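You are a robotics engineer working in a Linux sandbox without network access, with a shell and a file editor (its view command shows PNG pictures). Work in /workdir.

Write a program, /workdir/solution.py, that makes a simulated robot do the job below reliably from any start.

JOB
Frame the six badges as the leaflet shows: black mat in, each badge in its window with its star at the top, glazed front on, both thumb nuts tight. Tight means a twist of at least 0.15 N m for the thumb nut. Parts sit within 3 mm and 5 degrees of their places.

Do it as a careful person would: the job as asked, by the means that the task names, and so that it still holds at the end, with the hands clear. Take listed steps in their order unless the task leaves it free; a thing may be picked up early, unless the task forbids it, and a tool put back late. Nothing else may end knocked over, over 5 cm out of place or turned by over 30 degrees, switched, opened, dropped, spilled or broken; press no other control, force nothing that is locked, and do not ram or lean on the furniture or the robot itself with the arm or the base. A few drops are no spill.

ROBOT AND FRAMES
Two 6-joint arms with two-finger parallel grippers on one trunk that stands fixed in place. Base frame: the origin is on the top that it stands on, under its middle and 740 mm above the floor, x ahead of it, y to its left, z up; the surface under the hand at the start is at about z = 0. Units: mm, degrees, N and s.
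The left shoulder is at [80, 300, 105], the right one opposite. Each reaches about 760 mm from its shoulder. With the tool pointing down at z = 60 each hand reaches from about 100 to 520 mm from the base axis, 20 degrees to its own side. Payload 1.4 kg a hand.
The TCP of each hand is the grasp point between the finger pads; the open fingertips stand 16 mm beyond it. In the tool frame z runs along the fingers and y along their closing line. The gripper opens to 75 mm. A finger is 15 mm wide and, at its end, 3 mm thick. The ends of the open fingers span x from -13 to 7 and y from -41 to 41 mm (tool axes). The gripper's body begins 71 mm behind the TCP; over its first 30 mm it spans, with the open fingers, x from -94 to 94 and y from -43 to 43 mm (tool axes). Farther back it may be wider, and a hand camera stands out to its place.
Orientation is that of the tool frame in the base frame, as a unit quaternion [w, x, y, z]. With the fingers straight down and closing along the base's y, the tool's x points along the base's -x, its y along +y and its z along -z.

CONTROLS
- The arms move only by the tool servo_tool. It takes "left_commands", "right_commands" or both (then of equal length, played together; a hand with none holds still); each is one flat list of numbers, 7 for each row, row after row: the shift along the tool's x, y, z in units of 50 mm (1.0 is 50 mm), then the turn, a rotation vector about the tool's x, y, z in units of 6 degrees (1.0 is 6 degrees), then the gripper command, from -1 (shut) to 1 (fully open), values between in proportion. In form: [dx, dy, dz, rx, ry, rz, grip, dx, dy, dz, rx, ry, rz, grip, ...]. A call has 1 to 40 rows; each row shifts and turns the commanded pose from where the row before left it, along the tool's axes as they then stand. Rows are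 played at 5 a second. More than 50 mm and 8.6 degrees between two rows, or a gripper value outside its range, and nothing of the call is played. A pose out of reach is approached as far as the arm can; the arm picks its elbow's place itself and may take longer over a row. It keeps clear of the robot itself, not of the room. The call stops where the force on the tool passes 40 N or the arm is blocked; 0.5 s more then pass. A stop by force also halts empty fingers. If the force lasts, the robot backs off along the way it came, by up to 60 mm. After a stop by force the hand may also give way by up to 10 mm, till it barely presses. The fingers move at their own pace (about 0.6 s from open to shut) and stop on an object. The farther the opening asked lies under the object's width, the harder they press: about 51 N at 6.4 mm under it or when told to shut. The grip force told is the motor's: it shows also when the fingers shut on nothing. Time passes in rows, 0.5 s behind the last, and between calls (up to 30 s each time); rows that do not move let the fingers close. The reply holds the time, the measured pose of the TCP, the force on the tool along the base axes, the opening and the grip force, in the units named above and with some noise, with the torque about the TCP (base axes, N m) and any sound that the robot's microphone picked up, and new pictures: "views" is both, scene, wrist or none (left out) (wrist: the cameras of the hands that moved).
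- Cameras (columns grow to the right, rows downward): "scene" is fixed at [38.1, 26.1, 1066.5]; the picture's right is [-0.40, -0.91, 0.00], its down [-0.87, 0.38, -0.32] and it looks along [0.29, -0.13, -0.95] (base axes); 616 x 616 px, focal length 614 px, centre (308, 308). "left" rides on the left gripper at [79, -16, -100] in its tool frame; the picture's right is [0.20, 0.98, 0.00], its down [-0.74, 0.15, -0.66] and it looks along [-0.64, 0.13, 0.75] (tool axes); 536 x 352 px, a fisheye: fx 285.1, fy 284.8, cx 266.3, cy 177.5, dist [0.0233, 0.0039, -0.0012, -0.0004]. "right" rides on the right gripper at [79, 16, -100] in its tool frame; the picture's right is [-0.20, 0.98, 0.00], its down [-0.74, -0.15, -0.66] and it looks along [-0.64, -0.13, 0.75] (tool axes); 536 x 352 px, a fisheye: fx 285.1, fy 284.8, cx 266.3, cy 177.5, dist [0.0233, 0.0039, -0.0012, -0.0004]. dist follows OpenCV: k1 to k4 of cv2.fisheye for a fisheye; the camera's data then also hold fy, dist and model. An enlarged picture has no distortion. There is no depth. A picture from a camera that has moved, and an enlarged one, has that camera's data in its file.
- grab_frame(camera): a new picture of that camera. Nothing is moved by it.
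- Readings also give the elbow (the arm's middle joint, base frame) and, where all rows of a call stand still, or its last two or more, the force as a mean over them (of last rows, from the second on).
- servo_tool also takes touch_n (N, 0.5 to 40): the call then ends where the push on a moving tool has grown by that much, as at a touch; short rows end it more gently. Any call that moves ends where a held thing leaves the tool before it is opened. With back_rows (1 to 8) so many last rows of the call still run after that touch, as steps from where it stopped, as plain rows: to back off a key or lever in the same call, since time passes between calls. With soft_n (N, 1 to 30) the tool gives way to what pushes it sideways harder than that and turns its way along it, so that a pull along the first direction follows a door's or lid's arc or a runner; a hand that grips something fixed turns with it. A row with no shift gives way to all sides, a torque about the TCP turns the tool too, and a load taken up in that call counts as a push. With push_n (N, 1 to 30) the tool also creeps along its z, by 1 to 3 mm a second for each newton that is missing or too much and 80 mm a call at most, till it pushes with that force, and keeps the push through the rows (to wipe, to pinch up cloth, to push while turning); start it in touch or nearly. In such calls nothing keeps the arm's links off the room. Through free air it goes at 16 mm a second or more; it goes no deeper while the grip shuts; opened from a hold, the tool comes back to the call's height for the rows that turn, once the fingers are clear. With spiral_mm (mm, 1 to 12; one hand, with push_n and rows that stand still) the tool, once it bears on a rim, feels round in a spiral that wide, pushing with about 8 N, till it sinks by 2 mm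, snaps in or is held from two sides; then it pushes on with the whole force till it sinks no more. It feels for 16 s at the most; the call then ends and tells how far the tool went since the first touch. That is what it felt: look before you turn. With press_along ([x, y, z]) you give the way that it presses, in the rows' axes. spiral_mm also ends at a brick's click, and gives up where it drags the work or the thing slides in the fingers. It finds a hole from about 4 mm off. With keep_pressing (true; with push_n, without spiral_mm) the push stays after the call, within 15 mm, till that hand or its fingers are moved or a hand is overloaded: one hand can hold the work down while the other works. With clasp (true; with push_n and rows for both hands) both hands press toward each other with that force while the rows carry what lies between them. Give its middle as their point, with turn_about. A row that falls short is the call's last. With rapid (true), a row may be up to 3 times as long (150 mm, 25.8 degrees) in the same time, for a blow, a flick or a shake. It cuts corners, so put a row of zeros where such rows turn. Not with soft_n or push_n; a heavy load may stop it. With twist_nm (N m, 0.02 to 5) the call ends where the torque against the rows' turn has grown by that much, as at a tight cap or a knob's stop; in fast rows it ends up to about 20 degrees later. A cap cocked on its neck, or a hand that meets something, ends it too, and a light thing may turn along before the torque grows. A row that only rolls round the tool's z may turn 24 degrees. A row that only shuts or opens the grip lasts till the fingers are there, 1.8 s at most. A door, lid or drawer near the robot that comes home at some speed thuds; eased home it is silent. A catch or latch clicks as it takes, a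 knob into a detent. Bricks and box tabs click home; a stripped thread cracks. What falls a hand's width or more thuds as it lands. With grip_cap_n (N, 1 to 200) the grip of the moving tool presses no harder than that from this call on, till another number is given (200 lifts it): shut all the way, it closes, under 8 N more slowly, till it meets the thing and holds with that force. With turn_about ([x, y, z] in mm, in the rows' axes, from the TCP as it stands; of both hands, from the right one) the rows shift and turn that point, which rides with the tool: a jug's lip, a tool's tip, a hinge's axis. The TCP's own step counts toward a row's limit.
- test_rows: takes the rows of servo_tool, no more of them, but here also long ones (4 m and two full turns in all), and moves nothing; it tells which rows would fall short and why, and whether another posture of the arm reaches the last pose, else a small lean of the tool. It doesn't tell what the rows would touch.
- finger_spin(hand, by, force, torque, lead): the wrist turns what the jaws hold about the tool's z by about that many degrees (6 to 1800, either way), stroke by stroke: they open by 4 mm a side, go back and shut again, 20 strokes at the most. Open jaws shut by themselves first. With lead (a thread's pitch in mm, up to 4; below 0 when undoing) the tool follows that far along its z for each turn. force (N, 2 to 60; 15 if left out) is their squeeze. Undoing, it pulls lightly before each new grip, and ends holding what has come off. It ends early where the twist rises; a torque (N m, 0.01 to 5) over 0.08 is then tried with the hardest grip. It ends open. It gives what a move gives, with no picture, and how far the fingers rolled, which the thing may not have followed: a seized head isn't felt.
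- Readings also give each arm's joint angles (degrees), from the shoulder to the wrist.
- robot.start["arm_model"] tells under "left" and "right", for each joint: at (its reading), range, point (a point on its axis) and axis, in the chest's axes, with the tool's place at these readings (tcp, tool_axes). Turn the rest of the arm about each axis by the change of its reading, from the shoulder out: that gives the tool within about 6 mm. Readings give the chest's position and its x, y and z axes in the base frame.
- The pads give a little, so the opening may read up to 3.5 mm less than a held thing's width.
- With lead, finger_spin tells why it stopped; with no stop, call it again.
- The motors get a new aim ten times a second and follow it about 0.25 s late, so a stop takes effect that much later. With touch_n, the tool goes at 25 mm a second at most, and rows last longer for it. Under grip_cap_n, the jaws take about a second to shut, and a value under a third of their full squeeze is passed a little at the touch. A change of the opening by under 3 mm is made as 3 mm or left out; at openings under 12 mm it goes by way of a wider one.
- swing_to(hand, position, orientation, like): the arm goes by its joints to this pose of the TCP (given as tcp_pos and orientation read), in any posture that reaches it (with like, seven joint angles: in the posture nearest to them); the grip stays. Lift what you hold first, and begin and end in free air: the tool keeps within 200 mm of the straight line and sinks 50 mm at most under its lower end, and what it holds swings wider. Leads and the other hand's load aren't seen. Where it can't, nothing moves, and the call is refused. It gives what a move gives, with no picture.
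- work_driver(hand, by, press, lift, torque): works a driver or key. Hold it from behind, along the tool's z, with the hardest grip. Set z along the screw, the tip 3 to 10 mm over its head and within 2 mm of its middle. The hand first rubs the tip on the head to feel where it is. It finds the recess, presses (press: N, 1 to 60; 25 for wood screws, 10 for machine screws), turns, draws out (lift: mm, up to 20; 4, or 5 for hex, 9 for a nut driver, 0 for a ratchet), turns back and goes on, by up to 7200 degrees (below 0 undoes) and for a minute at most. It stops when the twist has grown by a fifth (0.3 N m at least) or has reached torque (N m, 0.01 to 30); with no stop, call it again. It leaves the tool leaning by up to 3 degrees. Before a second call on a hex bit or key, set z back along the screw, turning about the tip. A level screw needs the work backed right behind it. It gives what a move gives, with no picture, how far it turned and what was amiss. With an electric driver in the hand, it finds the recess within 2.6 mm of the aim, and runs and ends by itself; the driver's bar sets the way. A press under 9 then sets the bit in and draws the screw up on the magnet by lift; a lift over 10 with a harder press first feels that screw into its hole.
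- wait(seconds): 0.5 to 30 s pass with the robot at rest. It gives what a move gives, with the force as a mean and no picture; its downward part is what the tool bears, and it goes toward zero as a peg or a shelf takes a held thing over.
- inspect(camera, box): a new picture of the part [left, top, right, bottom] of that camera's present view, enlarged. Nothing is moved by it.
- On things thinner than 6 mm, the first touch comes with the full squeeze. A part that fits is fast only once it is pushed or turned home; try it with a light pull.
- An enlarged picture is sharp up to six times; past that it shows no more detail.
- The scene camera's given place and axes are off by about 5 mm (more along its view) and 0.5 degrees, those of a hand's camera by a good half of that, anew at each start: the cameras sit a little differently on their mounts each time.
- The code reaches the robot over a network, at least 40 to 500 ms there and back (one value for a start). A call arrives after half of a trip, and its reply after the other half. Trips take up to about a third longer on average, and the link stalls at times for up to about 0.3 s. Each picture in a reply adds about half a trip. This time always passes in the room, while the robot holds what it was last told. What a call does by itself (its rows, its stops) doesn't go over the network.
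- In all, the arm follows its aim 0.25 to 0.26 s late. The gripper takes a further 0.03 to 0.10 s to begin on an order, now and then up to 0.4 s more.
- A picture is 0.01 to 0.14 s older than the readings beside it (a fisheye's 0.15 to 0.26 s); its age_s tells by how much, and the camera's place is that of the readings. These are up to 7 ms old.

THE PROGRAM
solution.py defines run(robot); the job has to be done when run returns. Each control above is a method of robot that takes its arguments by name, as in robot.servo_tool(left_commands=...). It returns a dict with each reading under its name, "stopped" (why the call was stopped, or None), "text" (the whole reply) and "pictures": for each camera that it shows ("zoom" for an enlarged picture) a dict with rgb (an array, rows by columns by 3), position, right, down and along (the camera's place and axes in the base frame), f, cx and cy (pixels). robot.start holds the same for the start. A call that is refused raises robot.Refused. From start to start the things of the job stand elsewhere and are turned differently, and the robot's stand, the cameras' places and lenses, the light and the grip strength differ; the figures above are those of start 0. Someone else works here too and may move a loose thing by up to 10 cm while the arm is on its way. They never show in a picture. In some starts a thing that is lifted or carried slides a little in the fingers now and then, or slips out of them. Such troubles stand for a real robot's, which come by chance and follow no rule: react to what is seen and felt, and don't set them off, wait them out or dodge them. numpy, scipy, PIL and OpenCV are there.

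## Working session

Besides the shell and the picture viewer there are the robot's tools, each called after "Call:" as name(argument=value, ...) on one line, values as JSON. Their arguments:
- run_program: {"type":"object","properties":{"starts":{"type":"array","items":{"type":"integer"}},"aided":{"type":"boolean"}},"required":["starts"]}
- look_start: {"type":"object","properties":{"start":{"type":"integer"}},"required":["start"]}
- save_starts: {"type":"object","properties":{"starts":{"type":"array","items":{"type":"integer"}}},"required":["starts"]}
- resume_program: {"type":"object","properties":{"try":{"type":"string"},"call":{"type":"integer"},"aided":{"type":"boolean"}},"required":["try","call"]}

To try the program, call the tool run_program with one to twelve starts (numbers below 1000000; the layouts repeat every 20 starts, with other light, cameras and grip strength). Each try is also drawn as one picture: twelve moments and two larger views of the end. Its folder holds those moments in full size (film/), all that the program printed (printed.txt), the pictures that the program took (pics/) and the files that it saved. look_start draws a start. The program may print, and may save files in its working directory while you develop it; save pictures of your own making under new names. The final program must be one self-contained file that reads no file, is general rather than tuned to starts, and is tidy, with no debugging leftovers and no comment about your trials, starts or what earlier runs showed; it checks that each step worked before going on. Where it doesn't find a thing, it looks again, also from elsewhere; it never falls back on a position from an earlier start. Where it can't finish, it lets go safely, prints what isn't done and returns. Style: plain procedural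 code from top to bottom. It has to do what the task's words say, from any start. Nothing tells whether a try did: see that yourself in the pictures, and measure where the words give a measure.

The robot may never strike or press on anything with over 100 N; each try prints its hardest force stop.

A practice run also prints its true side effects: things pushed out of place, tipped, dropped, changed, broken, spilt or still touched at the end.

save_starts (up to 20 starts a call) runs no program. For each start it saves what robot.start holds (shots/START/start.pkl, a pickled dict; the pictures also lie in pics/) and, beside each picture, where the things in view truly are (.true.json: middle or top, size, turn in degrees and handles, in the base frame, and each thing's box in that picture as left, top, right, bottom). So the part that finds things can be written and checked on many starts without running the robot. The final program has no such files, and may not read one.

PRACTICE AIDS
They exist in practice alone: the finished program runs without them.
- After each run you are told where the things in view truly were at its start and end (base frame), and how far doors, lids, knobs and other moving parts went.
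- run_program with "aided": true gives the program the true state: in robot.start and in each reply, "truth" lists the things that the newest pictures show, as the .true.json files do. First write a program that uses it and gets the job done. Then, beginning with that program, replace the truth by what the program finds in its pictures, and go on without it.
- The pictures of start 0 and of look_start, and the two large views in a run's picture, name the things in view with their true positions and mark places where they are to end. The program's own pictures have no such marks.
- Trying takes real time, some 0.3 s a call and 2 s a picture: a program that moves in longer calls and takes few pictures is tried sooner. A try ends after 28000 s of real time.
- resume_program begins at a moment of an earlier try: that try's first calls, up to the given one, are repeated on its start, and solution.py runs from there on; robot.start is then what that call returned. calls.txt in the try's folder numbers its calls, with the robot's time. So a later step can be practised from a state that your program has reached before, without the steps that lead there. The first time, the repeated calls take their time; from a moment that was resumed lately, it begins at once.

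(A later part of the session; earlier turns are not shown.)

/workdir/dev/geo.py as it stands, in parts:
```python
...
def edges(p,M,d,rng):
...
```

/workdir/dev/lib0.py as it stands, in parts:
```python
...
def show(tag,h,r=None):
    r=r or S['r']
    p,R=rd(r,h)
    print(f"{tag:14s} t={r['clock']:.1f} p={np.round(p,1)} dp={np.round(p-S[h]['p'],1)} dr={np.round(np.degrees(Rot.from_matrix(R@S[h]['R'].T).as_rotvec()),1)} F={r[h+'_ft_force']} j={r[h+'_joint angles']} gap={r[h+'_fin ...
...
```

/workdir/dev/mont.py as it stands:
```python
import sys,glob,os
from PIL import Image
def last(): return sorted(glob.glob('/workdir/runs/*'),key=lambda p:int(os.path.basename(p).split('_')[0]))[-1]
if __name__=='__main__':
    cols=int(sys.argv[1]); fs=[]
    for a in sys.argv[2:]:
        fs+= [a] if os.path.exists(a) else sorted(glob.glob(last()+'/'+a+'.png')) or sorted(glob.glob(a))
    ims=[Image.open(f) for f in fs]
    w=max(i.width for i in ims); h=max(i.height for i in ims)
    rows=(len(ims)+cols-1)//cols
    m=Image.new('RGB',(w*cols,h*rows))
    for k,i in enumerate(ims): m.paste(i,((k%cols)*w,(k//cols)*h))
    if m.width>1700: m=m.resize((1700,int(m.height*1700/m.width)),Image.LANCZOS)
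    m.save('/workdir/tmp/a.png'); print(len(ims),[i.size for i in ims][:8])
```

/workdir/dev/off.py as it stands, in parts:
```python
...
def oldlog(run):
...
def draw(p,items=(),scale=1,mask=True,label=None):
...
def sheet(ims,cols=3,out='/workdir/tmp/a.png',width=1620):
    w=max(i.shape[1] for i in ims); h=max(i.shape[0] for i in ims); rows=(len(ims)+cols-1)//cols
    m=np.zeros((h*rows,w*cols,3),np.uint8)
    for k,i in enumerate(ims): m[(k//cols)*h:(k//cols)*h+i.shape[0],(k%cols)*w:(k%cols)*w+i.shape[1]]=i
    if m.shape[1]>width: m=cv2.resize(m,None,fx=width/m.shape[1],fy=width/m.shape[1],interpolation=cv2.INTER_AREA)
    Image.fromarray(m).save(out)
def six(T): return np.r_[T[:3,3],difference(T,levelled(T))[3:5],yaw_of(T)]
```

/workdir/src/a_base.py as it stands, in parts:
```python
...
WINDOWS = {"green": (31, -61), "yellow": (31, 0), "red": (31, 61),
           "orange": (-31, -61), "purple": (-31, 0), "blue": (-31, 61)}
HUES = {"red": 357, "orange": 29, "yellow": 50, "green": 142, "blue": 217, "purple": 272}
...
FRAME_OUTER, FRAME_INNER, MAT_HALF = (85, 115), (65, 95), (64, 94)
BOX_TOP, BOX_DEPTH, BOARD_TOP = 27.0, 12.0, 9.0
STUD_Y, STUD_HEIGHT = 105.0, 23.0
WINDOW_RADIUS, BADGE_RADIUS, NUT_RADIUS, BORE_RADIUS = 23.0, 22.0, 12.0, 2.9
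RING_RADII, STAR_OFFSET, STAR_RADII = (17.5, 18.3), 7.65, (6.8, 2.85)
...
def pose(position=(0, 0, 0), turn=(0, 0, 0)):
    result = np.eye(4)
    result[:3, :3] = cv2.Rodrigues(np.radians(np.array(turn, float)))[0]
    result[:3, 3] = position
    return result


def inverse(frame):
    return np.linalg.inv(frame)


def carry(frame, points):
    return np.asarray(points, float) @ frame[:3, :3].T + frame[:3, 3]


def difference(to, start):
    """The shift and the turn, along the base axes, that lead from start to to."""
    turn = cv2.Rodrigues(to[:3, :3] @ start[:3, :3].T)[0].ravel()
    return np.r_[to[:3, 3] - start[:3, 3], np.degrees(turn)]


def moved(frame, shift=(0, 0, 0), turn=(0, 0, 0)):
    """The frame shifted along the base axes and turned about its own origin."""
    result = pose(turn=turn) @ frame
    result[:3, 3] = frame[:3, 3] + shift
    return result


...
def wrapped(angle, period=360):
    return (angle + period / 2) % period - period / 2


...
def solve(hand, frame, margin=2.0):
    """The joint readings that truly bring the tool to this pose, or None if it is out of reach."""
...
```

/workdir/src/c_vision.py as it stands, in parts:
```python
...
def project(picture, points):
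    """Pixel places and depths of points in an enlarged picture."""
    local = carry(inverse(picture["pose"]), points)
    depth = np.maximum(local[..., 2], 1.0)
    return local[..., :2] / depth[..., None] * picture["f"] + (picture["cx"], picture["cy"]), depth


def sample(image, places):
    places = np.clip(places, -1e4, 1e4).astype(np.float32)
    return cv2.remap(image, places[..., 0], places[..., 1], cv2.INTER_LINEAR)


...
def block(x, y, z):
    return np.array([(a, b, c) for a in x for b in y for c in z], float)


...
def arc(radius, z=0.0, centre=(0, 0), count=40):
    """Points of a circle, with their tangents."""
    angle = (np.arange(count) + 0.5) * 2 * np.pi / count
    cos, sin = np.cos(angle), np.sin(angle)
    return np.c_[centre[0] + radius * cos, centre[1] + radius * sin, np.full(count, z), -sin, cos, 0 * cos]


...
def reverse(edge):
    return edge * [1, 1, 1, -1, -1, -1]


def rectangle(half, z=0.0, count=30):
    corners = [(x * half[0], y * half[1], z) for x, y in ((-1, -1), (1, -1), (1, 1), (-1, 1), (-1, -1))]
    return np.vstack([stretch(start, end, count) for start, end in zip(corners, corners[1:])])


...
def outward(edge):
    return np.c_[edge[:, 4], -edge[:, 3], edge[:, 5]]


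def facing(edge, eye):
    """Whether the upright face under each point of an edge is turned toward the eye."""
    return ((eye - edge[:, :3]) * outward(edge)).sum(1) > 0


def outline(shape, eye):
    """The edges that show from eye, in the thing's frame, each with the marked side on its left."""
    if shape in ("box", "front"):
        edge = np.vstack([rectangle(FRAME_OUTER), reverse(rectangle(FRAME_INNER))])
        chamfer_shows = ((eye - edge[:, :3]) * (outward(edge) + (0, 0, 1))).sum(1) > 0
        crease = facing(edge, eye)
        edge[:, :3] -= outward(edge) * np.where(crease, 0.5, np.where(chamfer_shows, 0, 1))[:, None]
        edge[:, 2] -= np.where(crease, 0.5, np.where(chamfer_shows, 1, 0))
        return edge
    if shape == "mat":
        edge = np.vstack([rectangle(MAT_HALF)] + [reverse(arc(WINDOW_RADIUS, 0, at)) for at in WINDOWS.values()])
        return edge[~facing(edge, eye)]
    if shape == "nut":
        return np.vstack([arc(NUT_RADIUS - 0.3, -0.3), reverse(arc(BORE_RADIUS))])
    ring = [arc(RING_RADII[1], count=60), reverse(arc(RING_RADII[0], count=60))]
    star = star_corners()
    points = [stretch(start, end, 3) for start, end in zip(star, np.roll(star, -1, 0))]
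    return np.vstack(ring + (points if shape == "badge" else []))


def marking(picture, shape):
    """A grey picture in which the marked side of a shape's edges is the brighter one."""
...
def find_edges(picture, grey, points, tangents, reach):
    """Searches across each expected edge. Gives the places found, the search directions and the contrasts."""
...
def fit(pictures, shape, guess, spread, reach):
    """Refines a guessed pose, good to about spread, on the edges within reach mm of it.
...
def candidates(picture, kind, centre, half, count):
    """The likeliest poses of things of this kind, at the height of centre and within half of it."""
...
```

View /workdir/tmp/a.png

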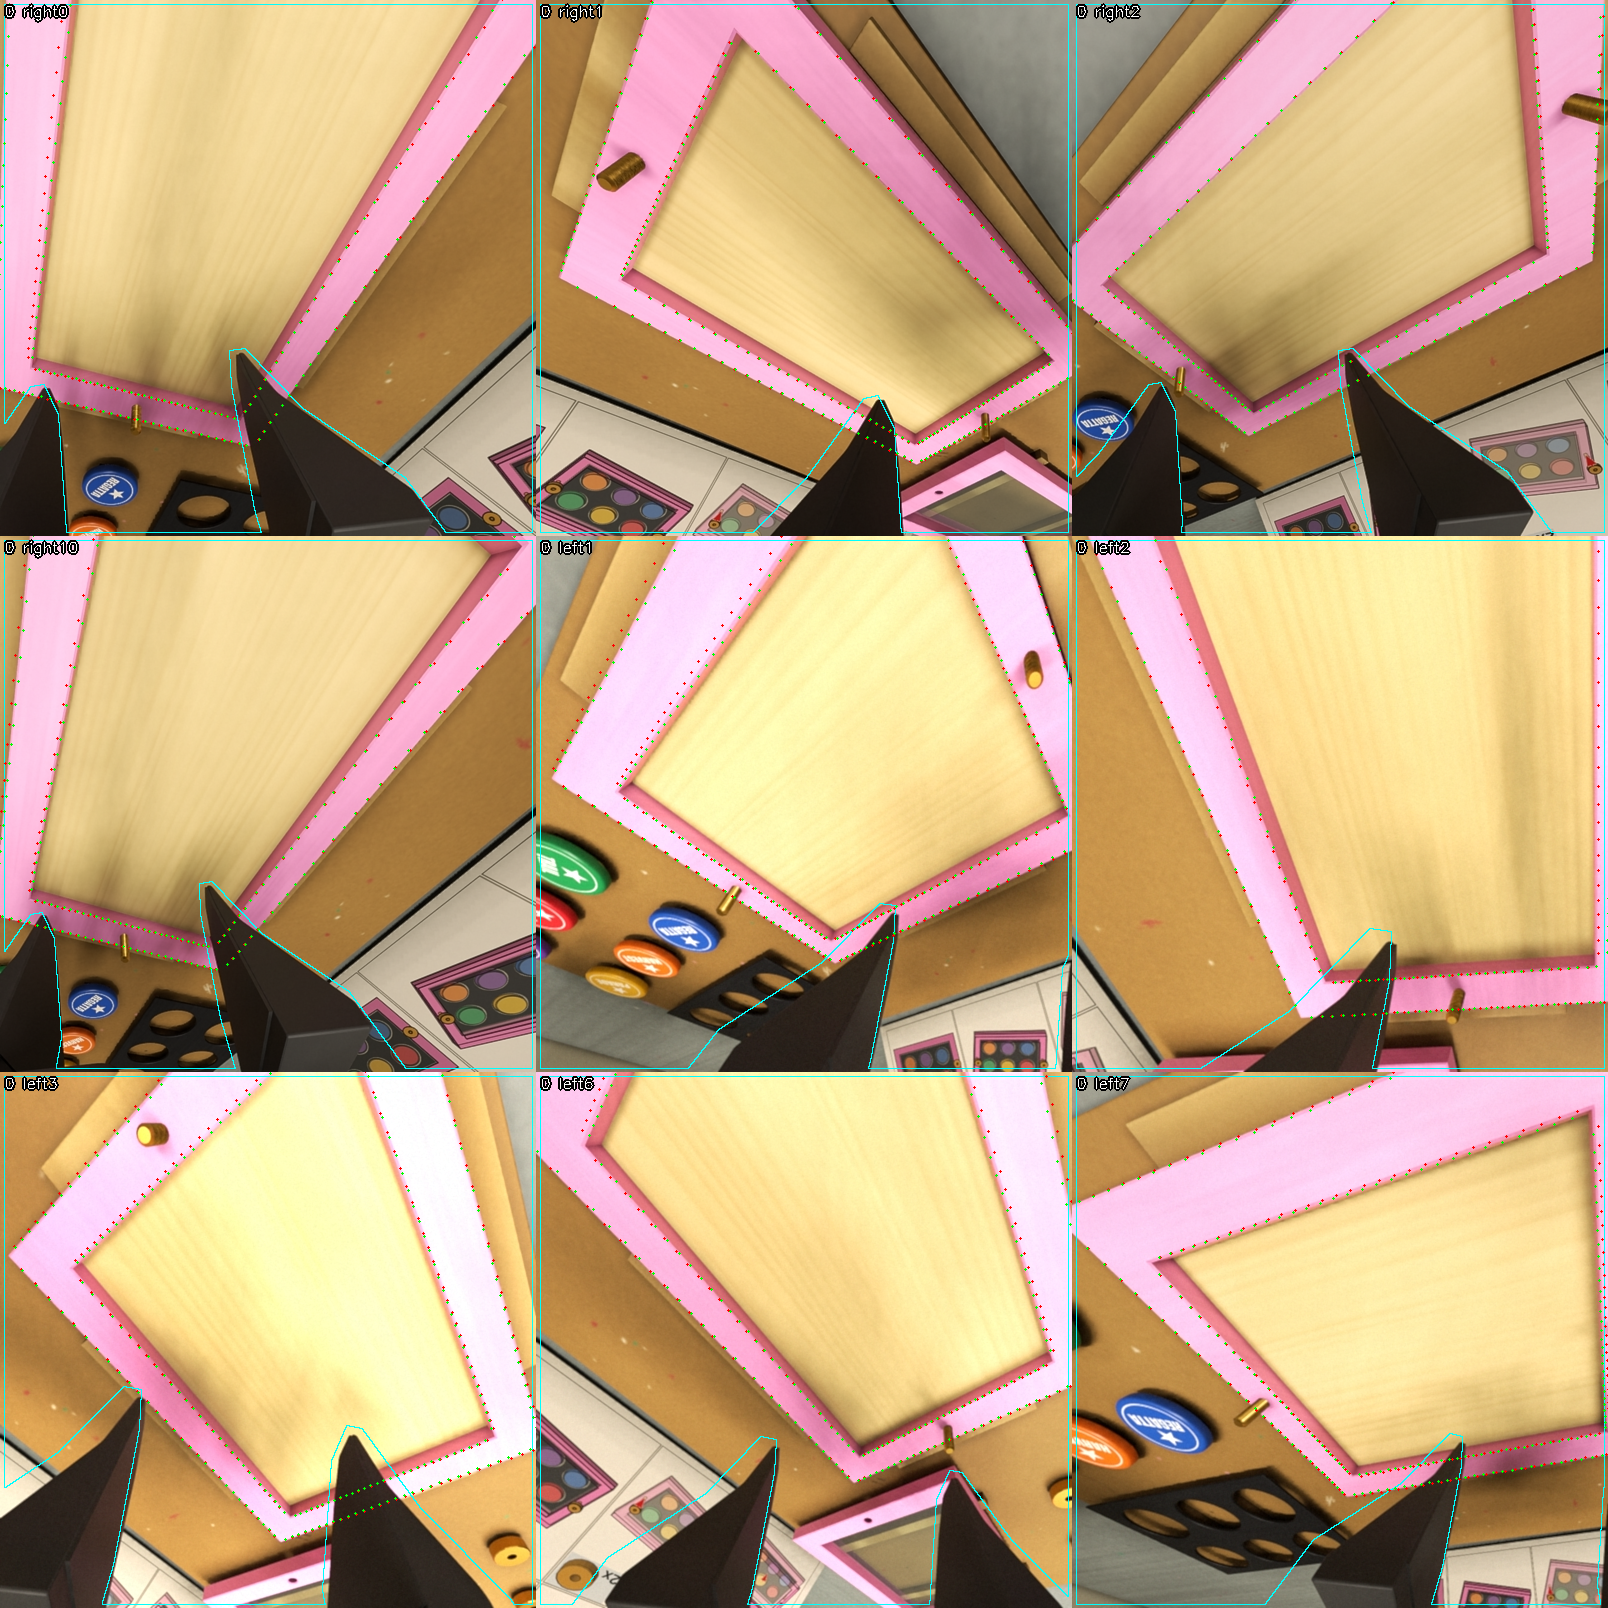

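```bash
cd /workdir; python3 - <<'E'
import sys; sys.path.insert(0,'dev')
from off import *
def crop(f,x,y,h=45): 
    im=np.array(Image.open(f).convert('RGB')); return cv2.resize(im[max(0,y-h):y+h,max(0,x-h):x+h],None,fx=270/h,fy=270/h,interpolation=cv2.INTER_CUBIC)
ims=[crop('runs/004_start0/l_studz.png',410,350),crop('runs/004_start0/l_studz.png',175,455),crop('runs/006_start0/left7.png',100,195),crop('runs/006_start0/left7.png',490,55),crop('runs/006_start0/left6.png',65,75),crop('runs/006_start0/right1.png',205,50)]
sheet(ims)
E
python3 dev/mont.py 2 runs/005_start9/{boxA,boxB,frA,frB}.png >/dev/null; cp tmp/a.png tmp/b.png; python3 - <<'E'
import sys; sys.path.insert(0,'/workdir/dev')
from off import *
import os; os.chdir('/workdir')
def crop(f,x,y,h=45): 
    im=np.array(Image.open(f).convert('RGB')); return cv2.resize(im[max(0,y-h):y+h,max(0,x-h):x+h],None,fx=270/h,fy=270/h,interpolation=cv2.INTER_CUBIC)
ims=[crop('runs/004_start0/l_studz.png',410,350),crop('runs/004_start0/l_studz.png',175,455),crop('runs/006_start0/left7.png',100,195),crop('runs/006_start0/left7.png',490,55),crop('runs/006_start0/left6.png',65,75),crop('runs/006_start0/right1.png',205,50)]
sheet(ims)
E
```

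```text
(no output)
```

View /workdir/tmp/a.png

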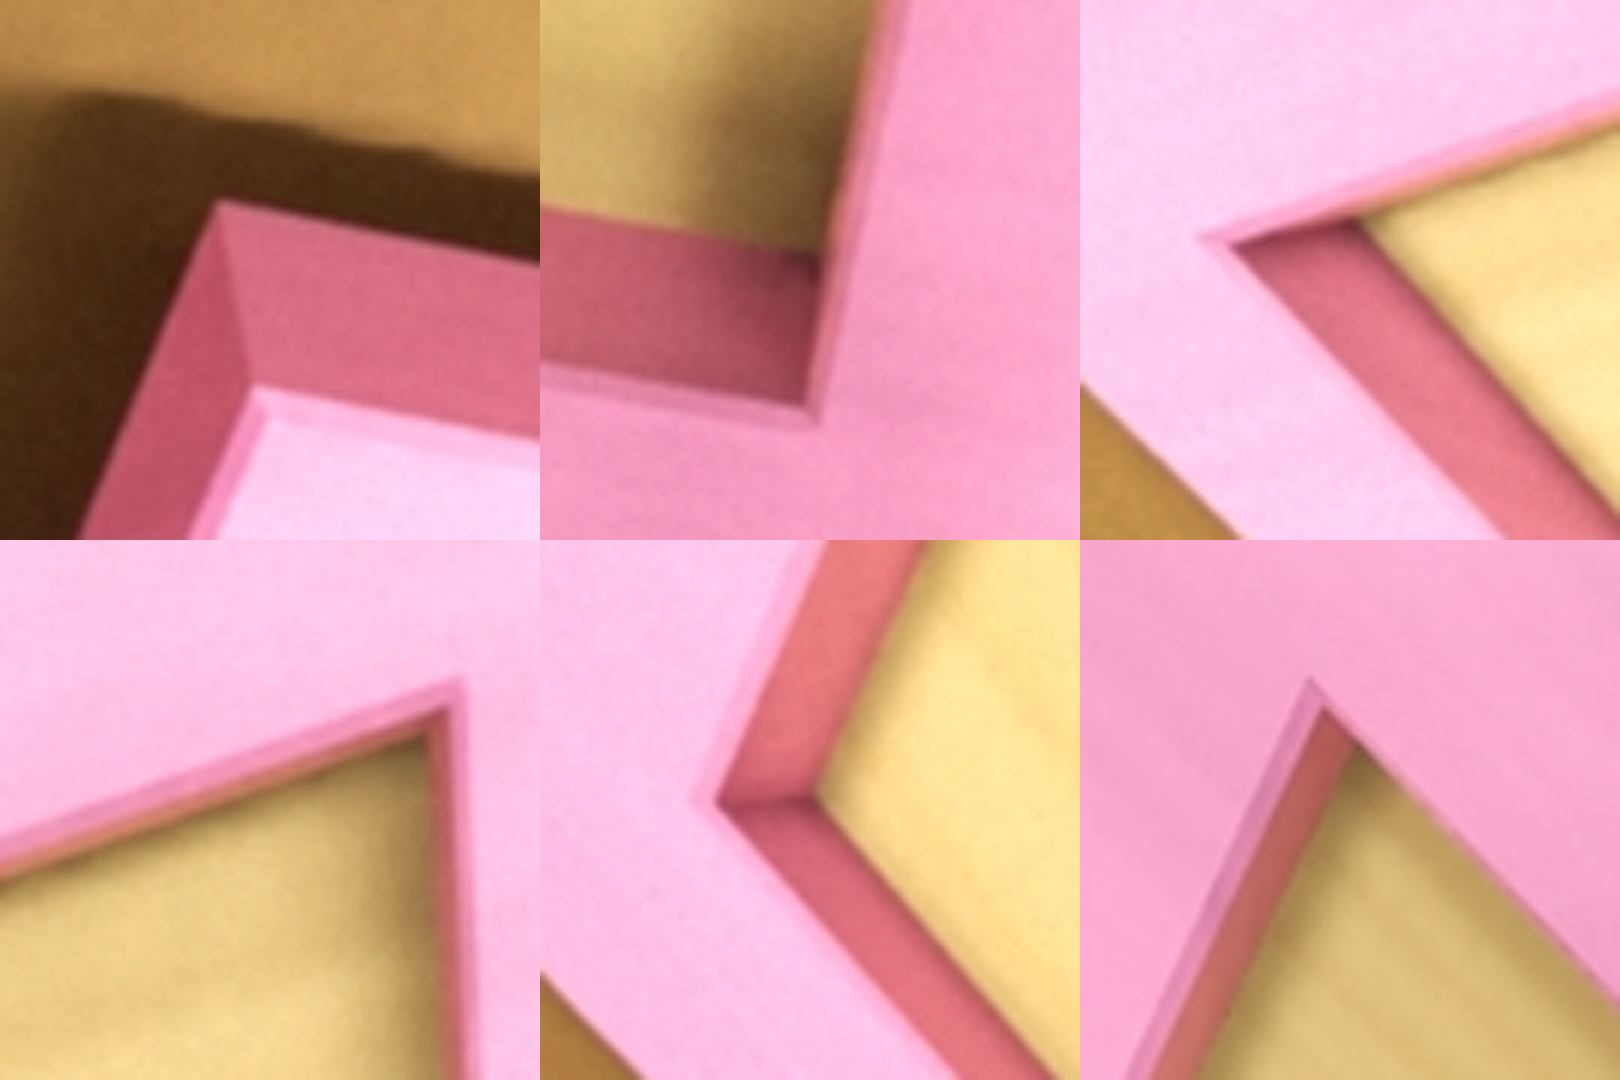

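View /workdir/tmp/b.png

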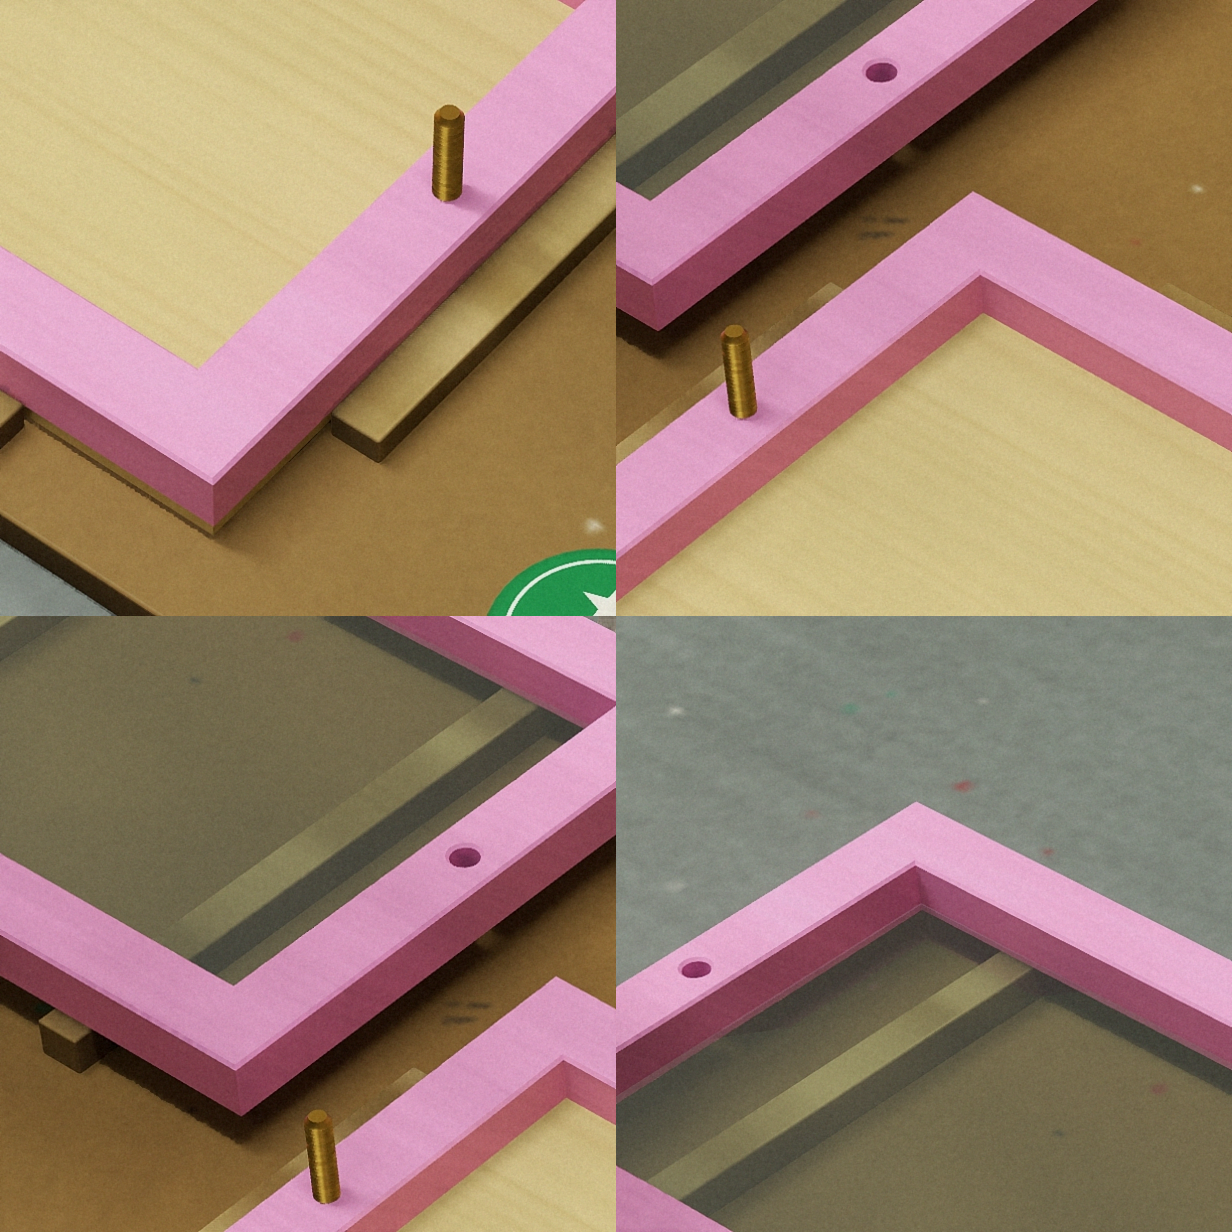

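```bash
cd /workdir; python3 - <<'E'
s=open('src/c_vision.py').read()
a=s.index('def facing'); b=s.index('    if shape == "nut":\n        return np.vstack([arc(NUT')
s=s[:a]+'''def facing(edge, eye):
    """How far the upright face under each point of an edge is turned toward the eye, from -1 to 1."""
    sight = eye - edge[:, :3]
    return (sight * outward(edge)).sum(1) / np.linalg.norm(sight, axis=1)


def outline(shape, eye):
    """The edges that show from eye, in the thing's frame, each with the marked side on its left."""
    if shape in ("box", "front"):
        edge = np.vstack([rectangle(FRAME_OUTER), reverse(rectangle(FRAME_INNER))])
        edge = edge[np.abs(facing(edge, eye) - 0.07) > 0.08]
        chamfer_shows = ((eye - edge[:, :3]) * (outward(edge) + (0, 0, 1))).sum(1) > 0
        edge[:, :3] -= CHAMFER * np.where(chamfer_shows[:, None], (0, 0, 1), outward(edge))
        return edge
    if shape == "mat":
        edge = np.vstack([rectangle(MAT_HALF)] + [reverse(arc(WINDOW_RADIUS, 0, at)) for at in WINDOWS.values()])
        return edge[facing(edge, eye) < 0]
'''+s[b:]
open('src/c_vision.py','w').write(s)
s=open('src/a_base.py').read()
s=s.replace("BOX_TOP, BOX_DEPTH, BOARD_TOP = 27.0, 12.0, 9.0","BOX_TOP, BOX_DEPTH, BOARD_TOP, CHAMFER = 27.0, 12.0, 9.0, 1.0")
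open('src/a_base.py','w').write(s)
E
cat >> dev/off.py <<'E'
def bundle(views,shape,model,x0,reach=1.0):
    "views: (picture, pose); model(x, eye) -> edges. Fits the shape's parameters with all poses free."
    x=np.array(x0,float); Ts=[T for _,T in views]
    for it in range(4):
        A=[];b=[];res=[]
        for i,(p,_) in enumerate(views):
            T=Ts[i]; eye=carry(inverse(T),p['pose'][:3,3]); e=model(x,eye)
            pl,n,sh,c=find_edges(p,marking(p,shape),carry(T,e[:,:3]),e[:,3:]@T[:3,:3].T,reach if it<2 else reach/2); ok=sh&(c>.1)
            f=lambda d,x:((project(p,carry(moved(T,d[:3],d[3:]),model(x,eye)[ok,:3]))[0]-pl[ok])*n[ok]).sum(1)
            d=least_squares(lambda d:np.r_[f(d,x),d*.05],np.zeros(6),loss='cauchy',f_scale=.4).x; r=f(d,x); w=1/np.sqrt(1+(r/.4)**2)
            Jd=np.array([(f(d+k*1e-3,x)-r)/1e-3 for k in np.eye(6)]).T*w[:,None]; Jx=np.array([(f(d,x+k*1e-3)-r)/1e-3 for k in np.eye(len(x))]).T*w[:,None]
            Jx=Jx-Jd@np.linalg.solve(Jd.T@Jd+.0025*np.eye(6),Jd.T@Jx); A.append(Jx); b.append(r*w); res.append(r); Ts[i]=moved(T,d[:3],d[3:])
        A=np.vstack(A); b=np.concatenate(b); H=A.T@A+1e-2*np.eye(len(x)); x=x-np.linalg.solve(H,A.T@b)
        print(x,'+-',np.sqrt(np.diag(np.linalg.inv(H)))*.5,'med res',np.median(np.abs(np.concatenate(res))).round(3))
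    return x,Ts
E
cat > dev/t2.py <<'E'
from off import *
old=pickle.load(open('/workdir/tmp/cal.pkl','rb')); V=[]
for s in(0,6,10):
    L=oldlog(f'/workdir/runs/006_start{s}')
    for k,p in L.items():
        if '_j' in k or k=='left2': continue
        d=old[s,k]['d']; T0=p['pose']@inverse(moved(p['pose'],d[:3],d[3:]))@pose((342,10,27.5))
        T,q=fit([p],'box',T0,[30,30,15,4,4,6],2); V.append((p,T))
def model(x,eye):
    ch,dep,ix,iy,ox,bias=x
    def mk(ix,iy,ox,oy): return np.vstack([rectangle((ox,oy)),reverse(rectangle((ix,iy)))])
    e0=mk(65,95,85,115); e=mk(ix,iy,ox,115); keep=np.abs(facing(e0,eye)-.07)>.08
    sh=((eye-e0[:,:3])*(outward(e0)+(0,0,1))).sum(1)>0
    e[:,:3]-=ch*np.where(sh[:,None],(0,0,1),outward(e0)); e[:,:3]+=bias*outward(e0)*0
    f0=reverse(rectangle((65,95),-12)); f=reverse(rectangle((ix,iy),-dep))
    return np.vstack([e[keep],f[facing(f0,eye)>.15]])
x,Ts=bundle(V,'box',model,[1,12,65,95,85,0])
E=np.array([difference(a[1],b) for a,b in zip(V,Ts)]); print(np.median(E,0),np.median(np.abs(E),0),np.abs(E).max(0))
E
cd dev; python3 t2.py
```

```text
[ 1.6  12.9  65.03 94.98 85.03  0.  ] +- [0.15 0.15 0.01 0.01 0.01 5.  ] med res 0.182
[ 1.68 13.03 65.03 94.95 85.03  0.  ] +- [0.13 0.13 0.01 0.01 0.01 5.  ] med res 0.112
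[ 1.69 13.06 65.03 94.94 85.03  0.  ] +- [0.13 0.13 0.01 0.01 0.01 5.  ] med res 0.108
[ 1.69 13.06 65.03 94.94 85.04  0.  ] +- [0.13 0.13 0.01 0.01 0.01 5.  ] med res 0.103
[-0.03  0.01 -0.65  0.   -0.03 -0.  ] [0.03 0.08 0.65 0.03 0.06 0.01] [0.22 1.69 1.08 0.52 0.28 0.34]
```

```bash
cd /workdir; sed -i 's/BOX_TOP, BOX_DEPTH, BOARD_TOP, CHAMFER = 27.0, 12.0, 9.0, 1.0/BOX_TOP, BOX_DEPTH, BOARD_TOP, CHAMFER = 27.0, 13.0, 9.0, 1.5/' src/a_base.py; cat > src/d_find.py <<'E'
# ---------------------------------------------------------------- recognising things

def face(picture, frame, points):
    """The colours at points of a thing's top face, and whether they show."""
    places = project(picture, carry(frame, points))[0][None]
    return sample(picture["colour"], places)[0], sample(picture["free"], places)[0] > 0.99


def disc_points(radius, step):
    axis = np.arange(-radius, radius + 0.01, step)
    points = block(axis, axis, [0])
    return points[np.hypot(points[:, 0], points[:, 1]) < radius]


def read_badge(picture, frame):
    """The badge's colour, and its pose with x toward the star; None if no star shows."""
    points = disc_points(16.5, 0.5)
    colours, shows = face(picture, frame, points)
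    if shows.mean() < 0.5:
        return None, None
    white = colours.min(1)
    low, high = np.percentile(white[shows], (30, 95))
    ground = np.median(colours[shows & (white <= low)], axis=0)
    white = np.clip((white - low) / max(high - low, 20), 0, 1)
    scores = []
    for yaw in range(0, 360, 3):
        local = carry(pose(turn=(0, 0, -yaw)), points)
        from_star = np.hypot(local[:, 0] - STAR_OFFSET, local[:, 1])
        core, around = shows & (from_star < 3), shows & (from_star > 6) & (local[:, 0] > 1.5)
        scores.append(white[core].sum() / max(core.sum(), 60) - white[around].sum() / max(around.sum(), 60))
    hue, saturation, _ = cv2.cvtColor(ground[None, None] / 255, cv2.COLOR_RGB2HSV)[0, 0]
    if max(scores) < 0.6 or saturation < 0.3:
        return None, None
    name = min(HUES, key=lambda colour: abs(wrapped(hue - HUES[colour])))
    return name, frame @ pose(turn=(0, 0, 3 * int(np.argmax(scores))))


def is_box(picture, frame):
    """The box has a pale floor where the front has dim glass."""
    floor, shows = face(picture, frame, block(range(-45, 46, 9), range(-75, 76, 9), [-BOX_DEPTH]))
    rail, rail_shows = face(picture, frame, rectangle((75, 105))[:, :3])
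    if shows.sum() < 10 or rail_shows.sum() < 10:
        return None
    return np.percentile(floor[shows, 0], 85) > 0.8 * np.median(rail[rail_shows, 0])


def recognise(picture, kind, guess, spread):
    """Measures a candidate. Gives its name and pose, or two Nones if it is not of that kind."""
    if kind == "badge":
        frame, share = fit([picture], "ring", guess, spread, 3)
        name, frame = read_badge(picture, frame) if share > 0.6 else (None, None)
        return (name, fit([picture], "badge", frame, spread, 0.8)[0]) if name else (None, None)
    frame, share = fit([picture], kind, guess, spread, 2.5 if kind == "nut" else 12)
    if share < 0.55 or (kind in ("box", "front") and is_box(picture, frame) != (kind == "box")):
        return None, None
    return kind, frame


E
cat > dev/t3.py <<'E'
from off import *
ims=[]
A=oldlog('/workdir/runs/004_start0'); B=oldlog('/workdir/runs/005_start9')
tests=[(A['r_bad75z'],'badge',(345,-252,24)),(B['bad'],'badge',(310,-102,24)),(A['r_mat75z'],'mat',(459,-252,22)),(B['mat'],'mat',(459,-102,22)),(A['l_nut70z'],'nut',(292,225,23)),(B['nuts'],'nut',(292,410,23)),(B['nut_top'],'nut',(292,375,23)),(B['front'],'front',(439,418,34)),(A['l_fr80z'],'front',(439,268,34))]
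for p,kind,c in tests:
    t=time.time(); C=candidates(p,kind,np.array(c,float),110,6 if kind in('badge','nut') else 2); it=[]
    for g in C:
        n,T=recognise(p,kind,g,[20,20,10,4,4,6]); sh='ring' if kind=='badge' else kind
        print(kind,six(g)[:3],fit([p],sh,g,[20,20,10,4,4,6],3 if kind in('badge','nut') else 12)[1].round(2),n,None if T is None else six(T))
        it.append((sh,g,(255,0,0)))
        if n: it.append((kind,T))
    print('  t',round(time.time()-t,2)); ims.append(draw(p,it))
sheet(ims)
E
cd dev; python3 t3.py
```

```text
badge [ 343.7 -249.8   24. ] 1.0 orange [ 345.61 -250.65   20.19   -0.26    1.32  -36.87]
badge [ 275.8 -254.    24. ] 0.98 None None
badge [ 345.8 -318.4   24. ] 0.81 None None
badge [ 340.2 -182.6   24. ] 0.94 None None
  t 0.59
badge [ 340.9 -100.5   24. ] 1.0 orange [ 340.2  -101.12   26.27    0.13    0.    -39.88]
badge [ 340.9 -170.5   24. ] 1.0 yellow [ 340.51 -171.18   25.57    0.32   -0.08  -49.78]
badge [ 270.9 -100.5   24. ] 1.0 red [ 269.49 -101.32   27.17   -0.16    0.18   34.8 ]
badge [270.9 -29.8  24. ] 1.0 green [269.67 -31.17  27.16  -0.02   0.26  20.11]
badge [ 270.9 -169.8   24. ] 1.0 purple [ 269.53 -171.4    26.89   -0.18    0.01   59.66]
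badge [341.6 -29.1  24. ] 1.0 blue [340.32 -30.98  26.37   0.21   0.13 -24.58]
  t 1.08
mat [ 456. -252.   22.] 0.99 mat [ 460.79 -252.88   16.71   -0.66    1.09    2.72]
  t 0.74
mat [ 453. -102.   22.] 0.98 mat [ 452.3  -102.33   26.3     0.05    0.03   -0.13]
  t 0.67
nut [289.7 229.7  23. ] 0.65 nut [291.44 230.37  21.42   3.24   7.1    0.18]
nut [339.4 189.8  23. ] 0.14 None None
nut [285.5 217.1  23. ] 0.32 None None
nut [334.5 213.6  23. ] 0.3 None None
nut [340.8 202.4  23. ] 0.42 None None
nut [275.  227.6  23. ] 0.18 None None
  t 0.5
nut [290.4 459.5  23. ] 0.52 None None
nut [290.4 379.7  23. ] 0.55 nut [293.15 383.67  18.09   2.11  -0.12   0.01]
nut [276.4 455.3  23. ] 0.22 None None
nut [276.4 375.5  23. ] 0.25 None None
nut [223.9 431.5  23. ] 0.2 None None
nut [223.9 338.4  23. ] 0.21 None None
  t 0.51
nut [283.4 450.4  23. ] 0.61 nut [284.36 450.65  22.7   -0.95   3.37  -0.03]
nut [272.9 442.7  23. ] 0.24 None None
nut [290.4 434.3  23. ] 0.22 None None
nut [278.5 431.5  23. ] 0.19 None None
  t 0.38
front [433. 418.  34.] 1.0 front [434.18 417.97  39.09  -0.     0.02  -0.17]
  t 0.69
front [433. 277.  34.] 0.97 None None
  t 0.66
```

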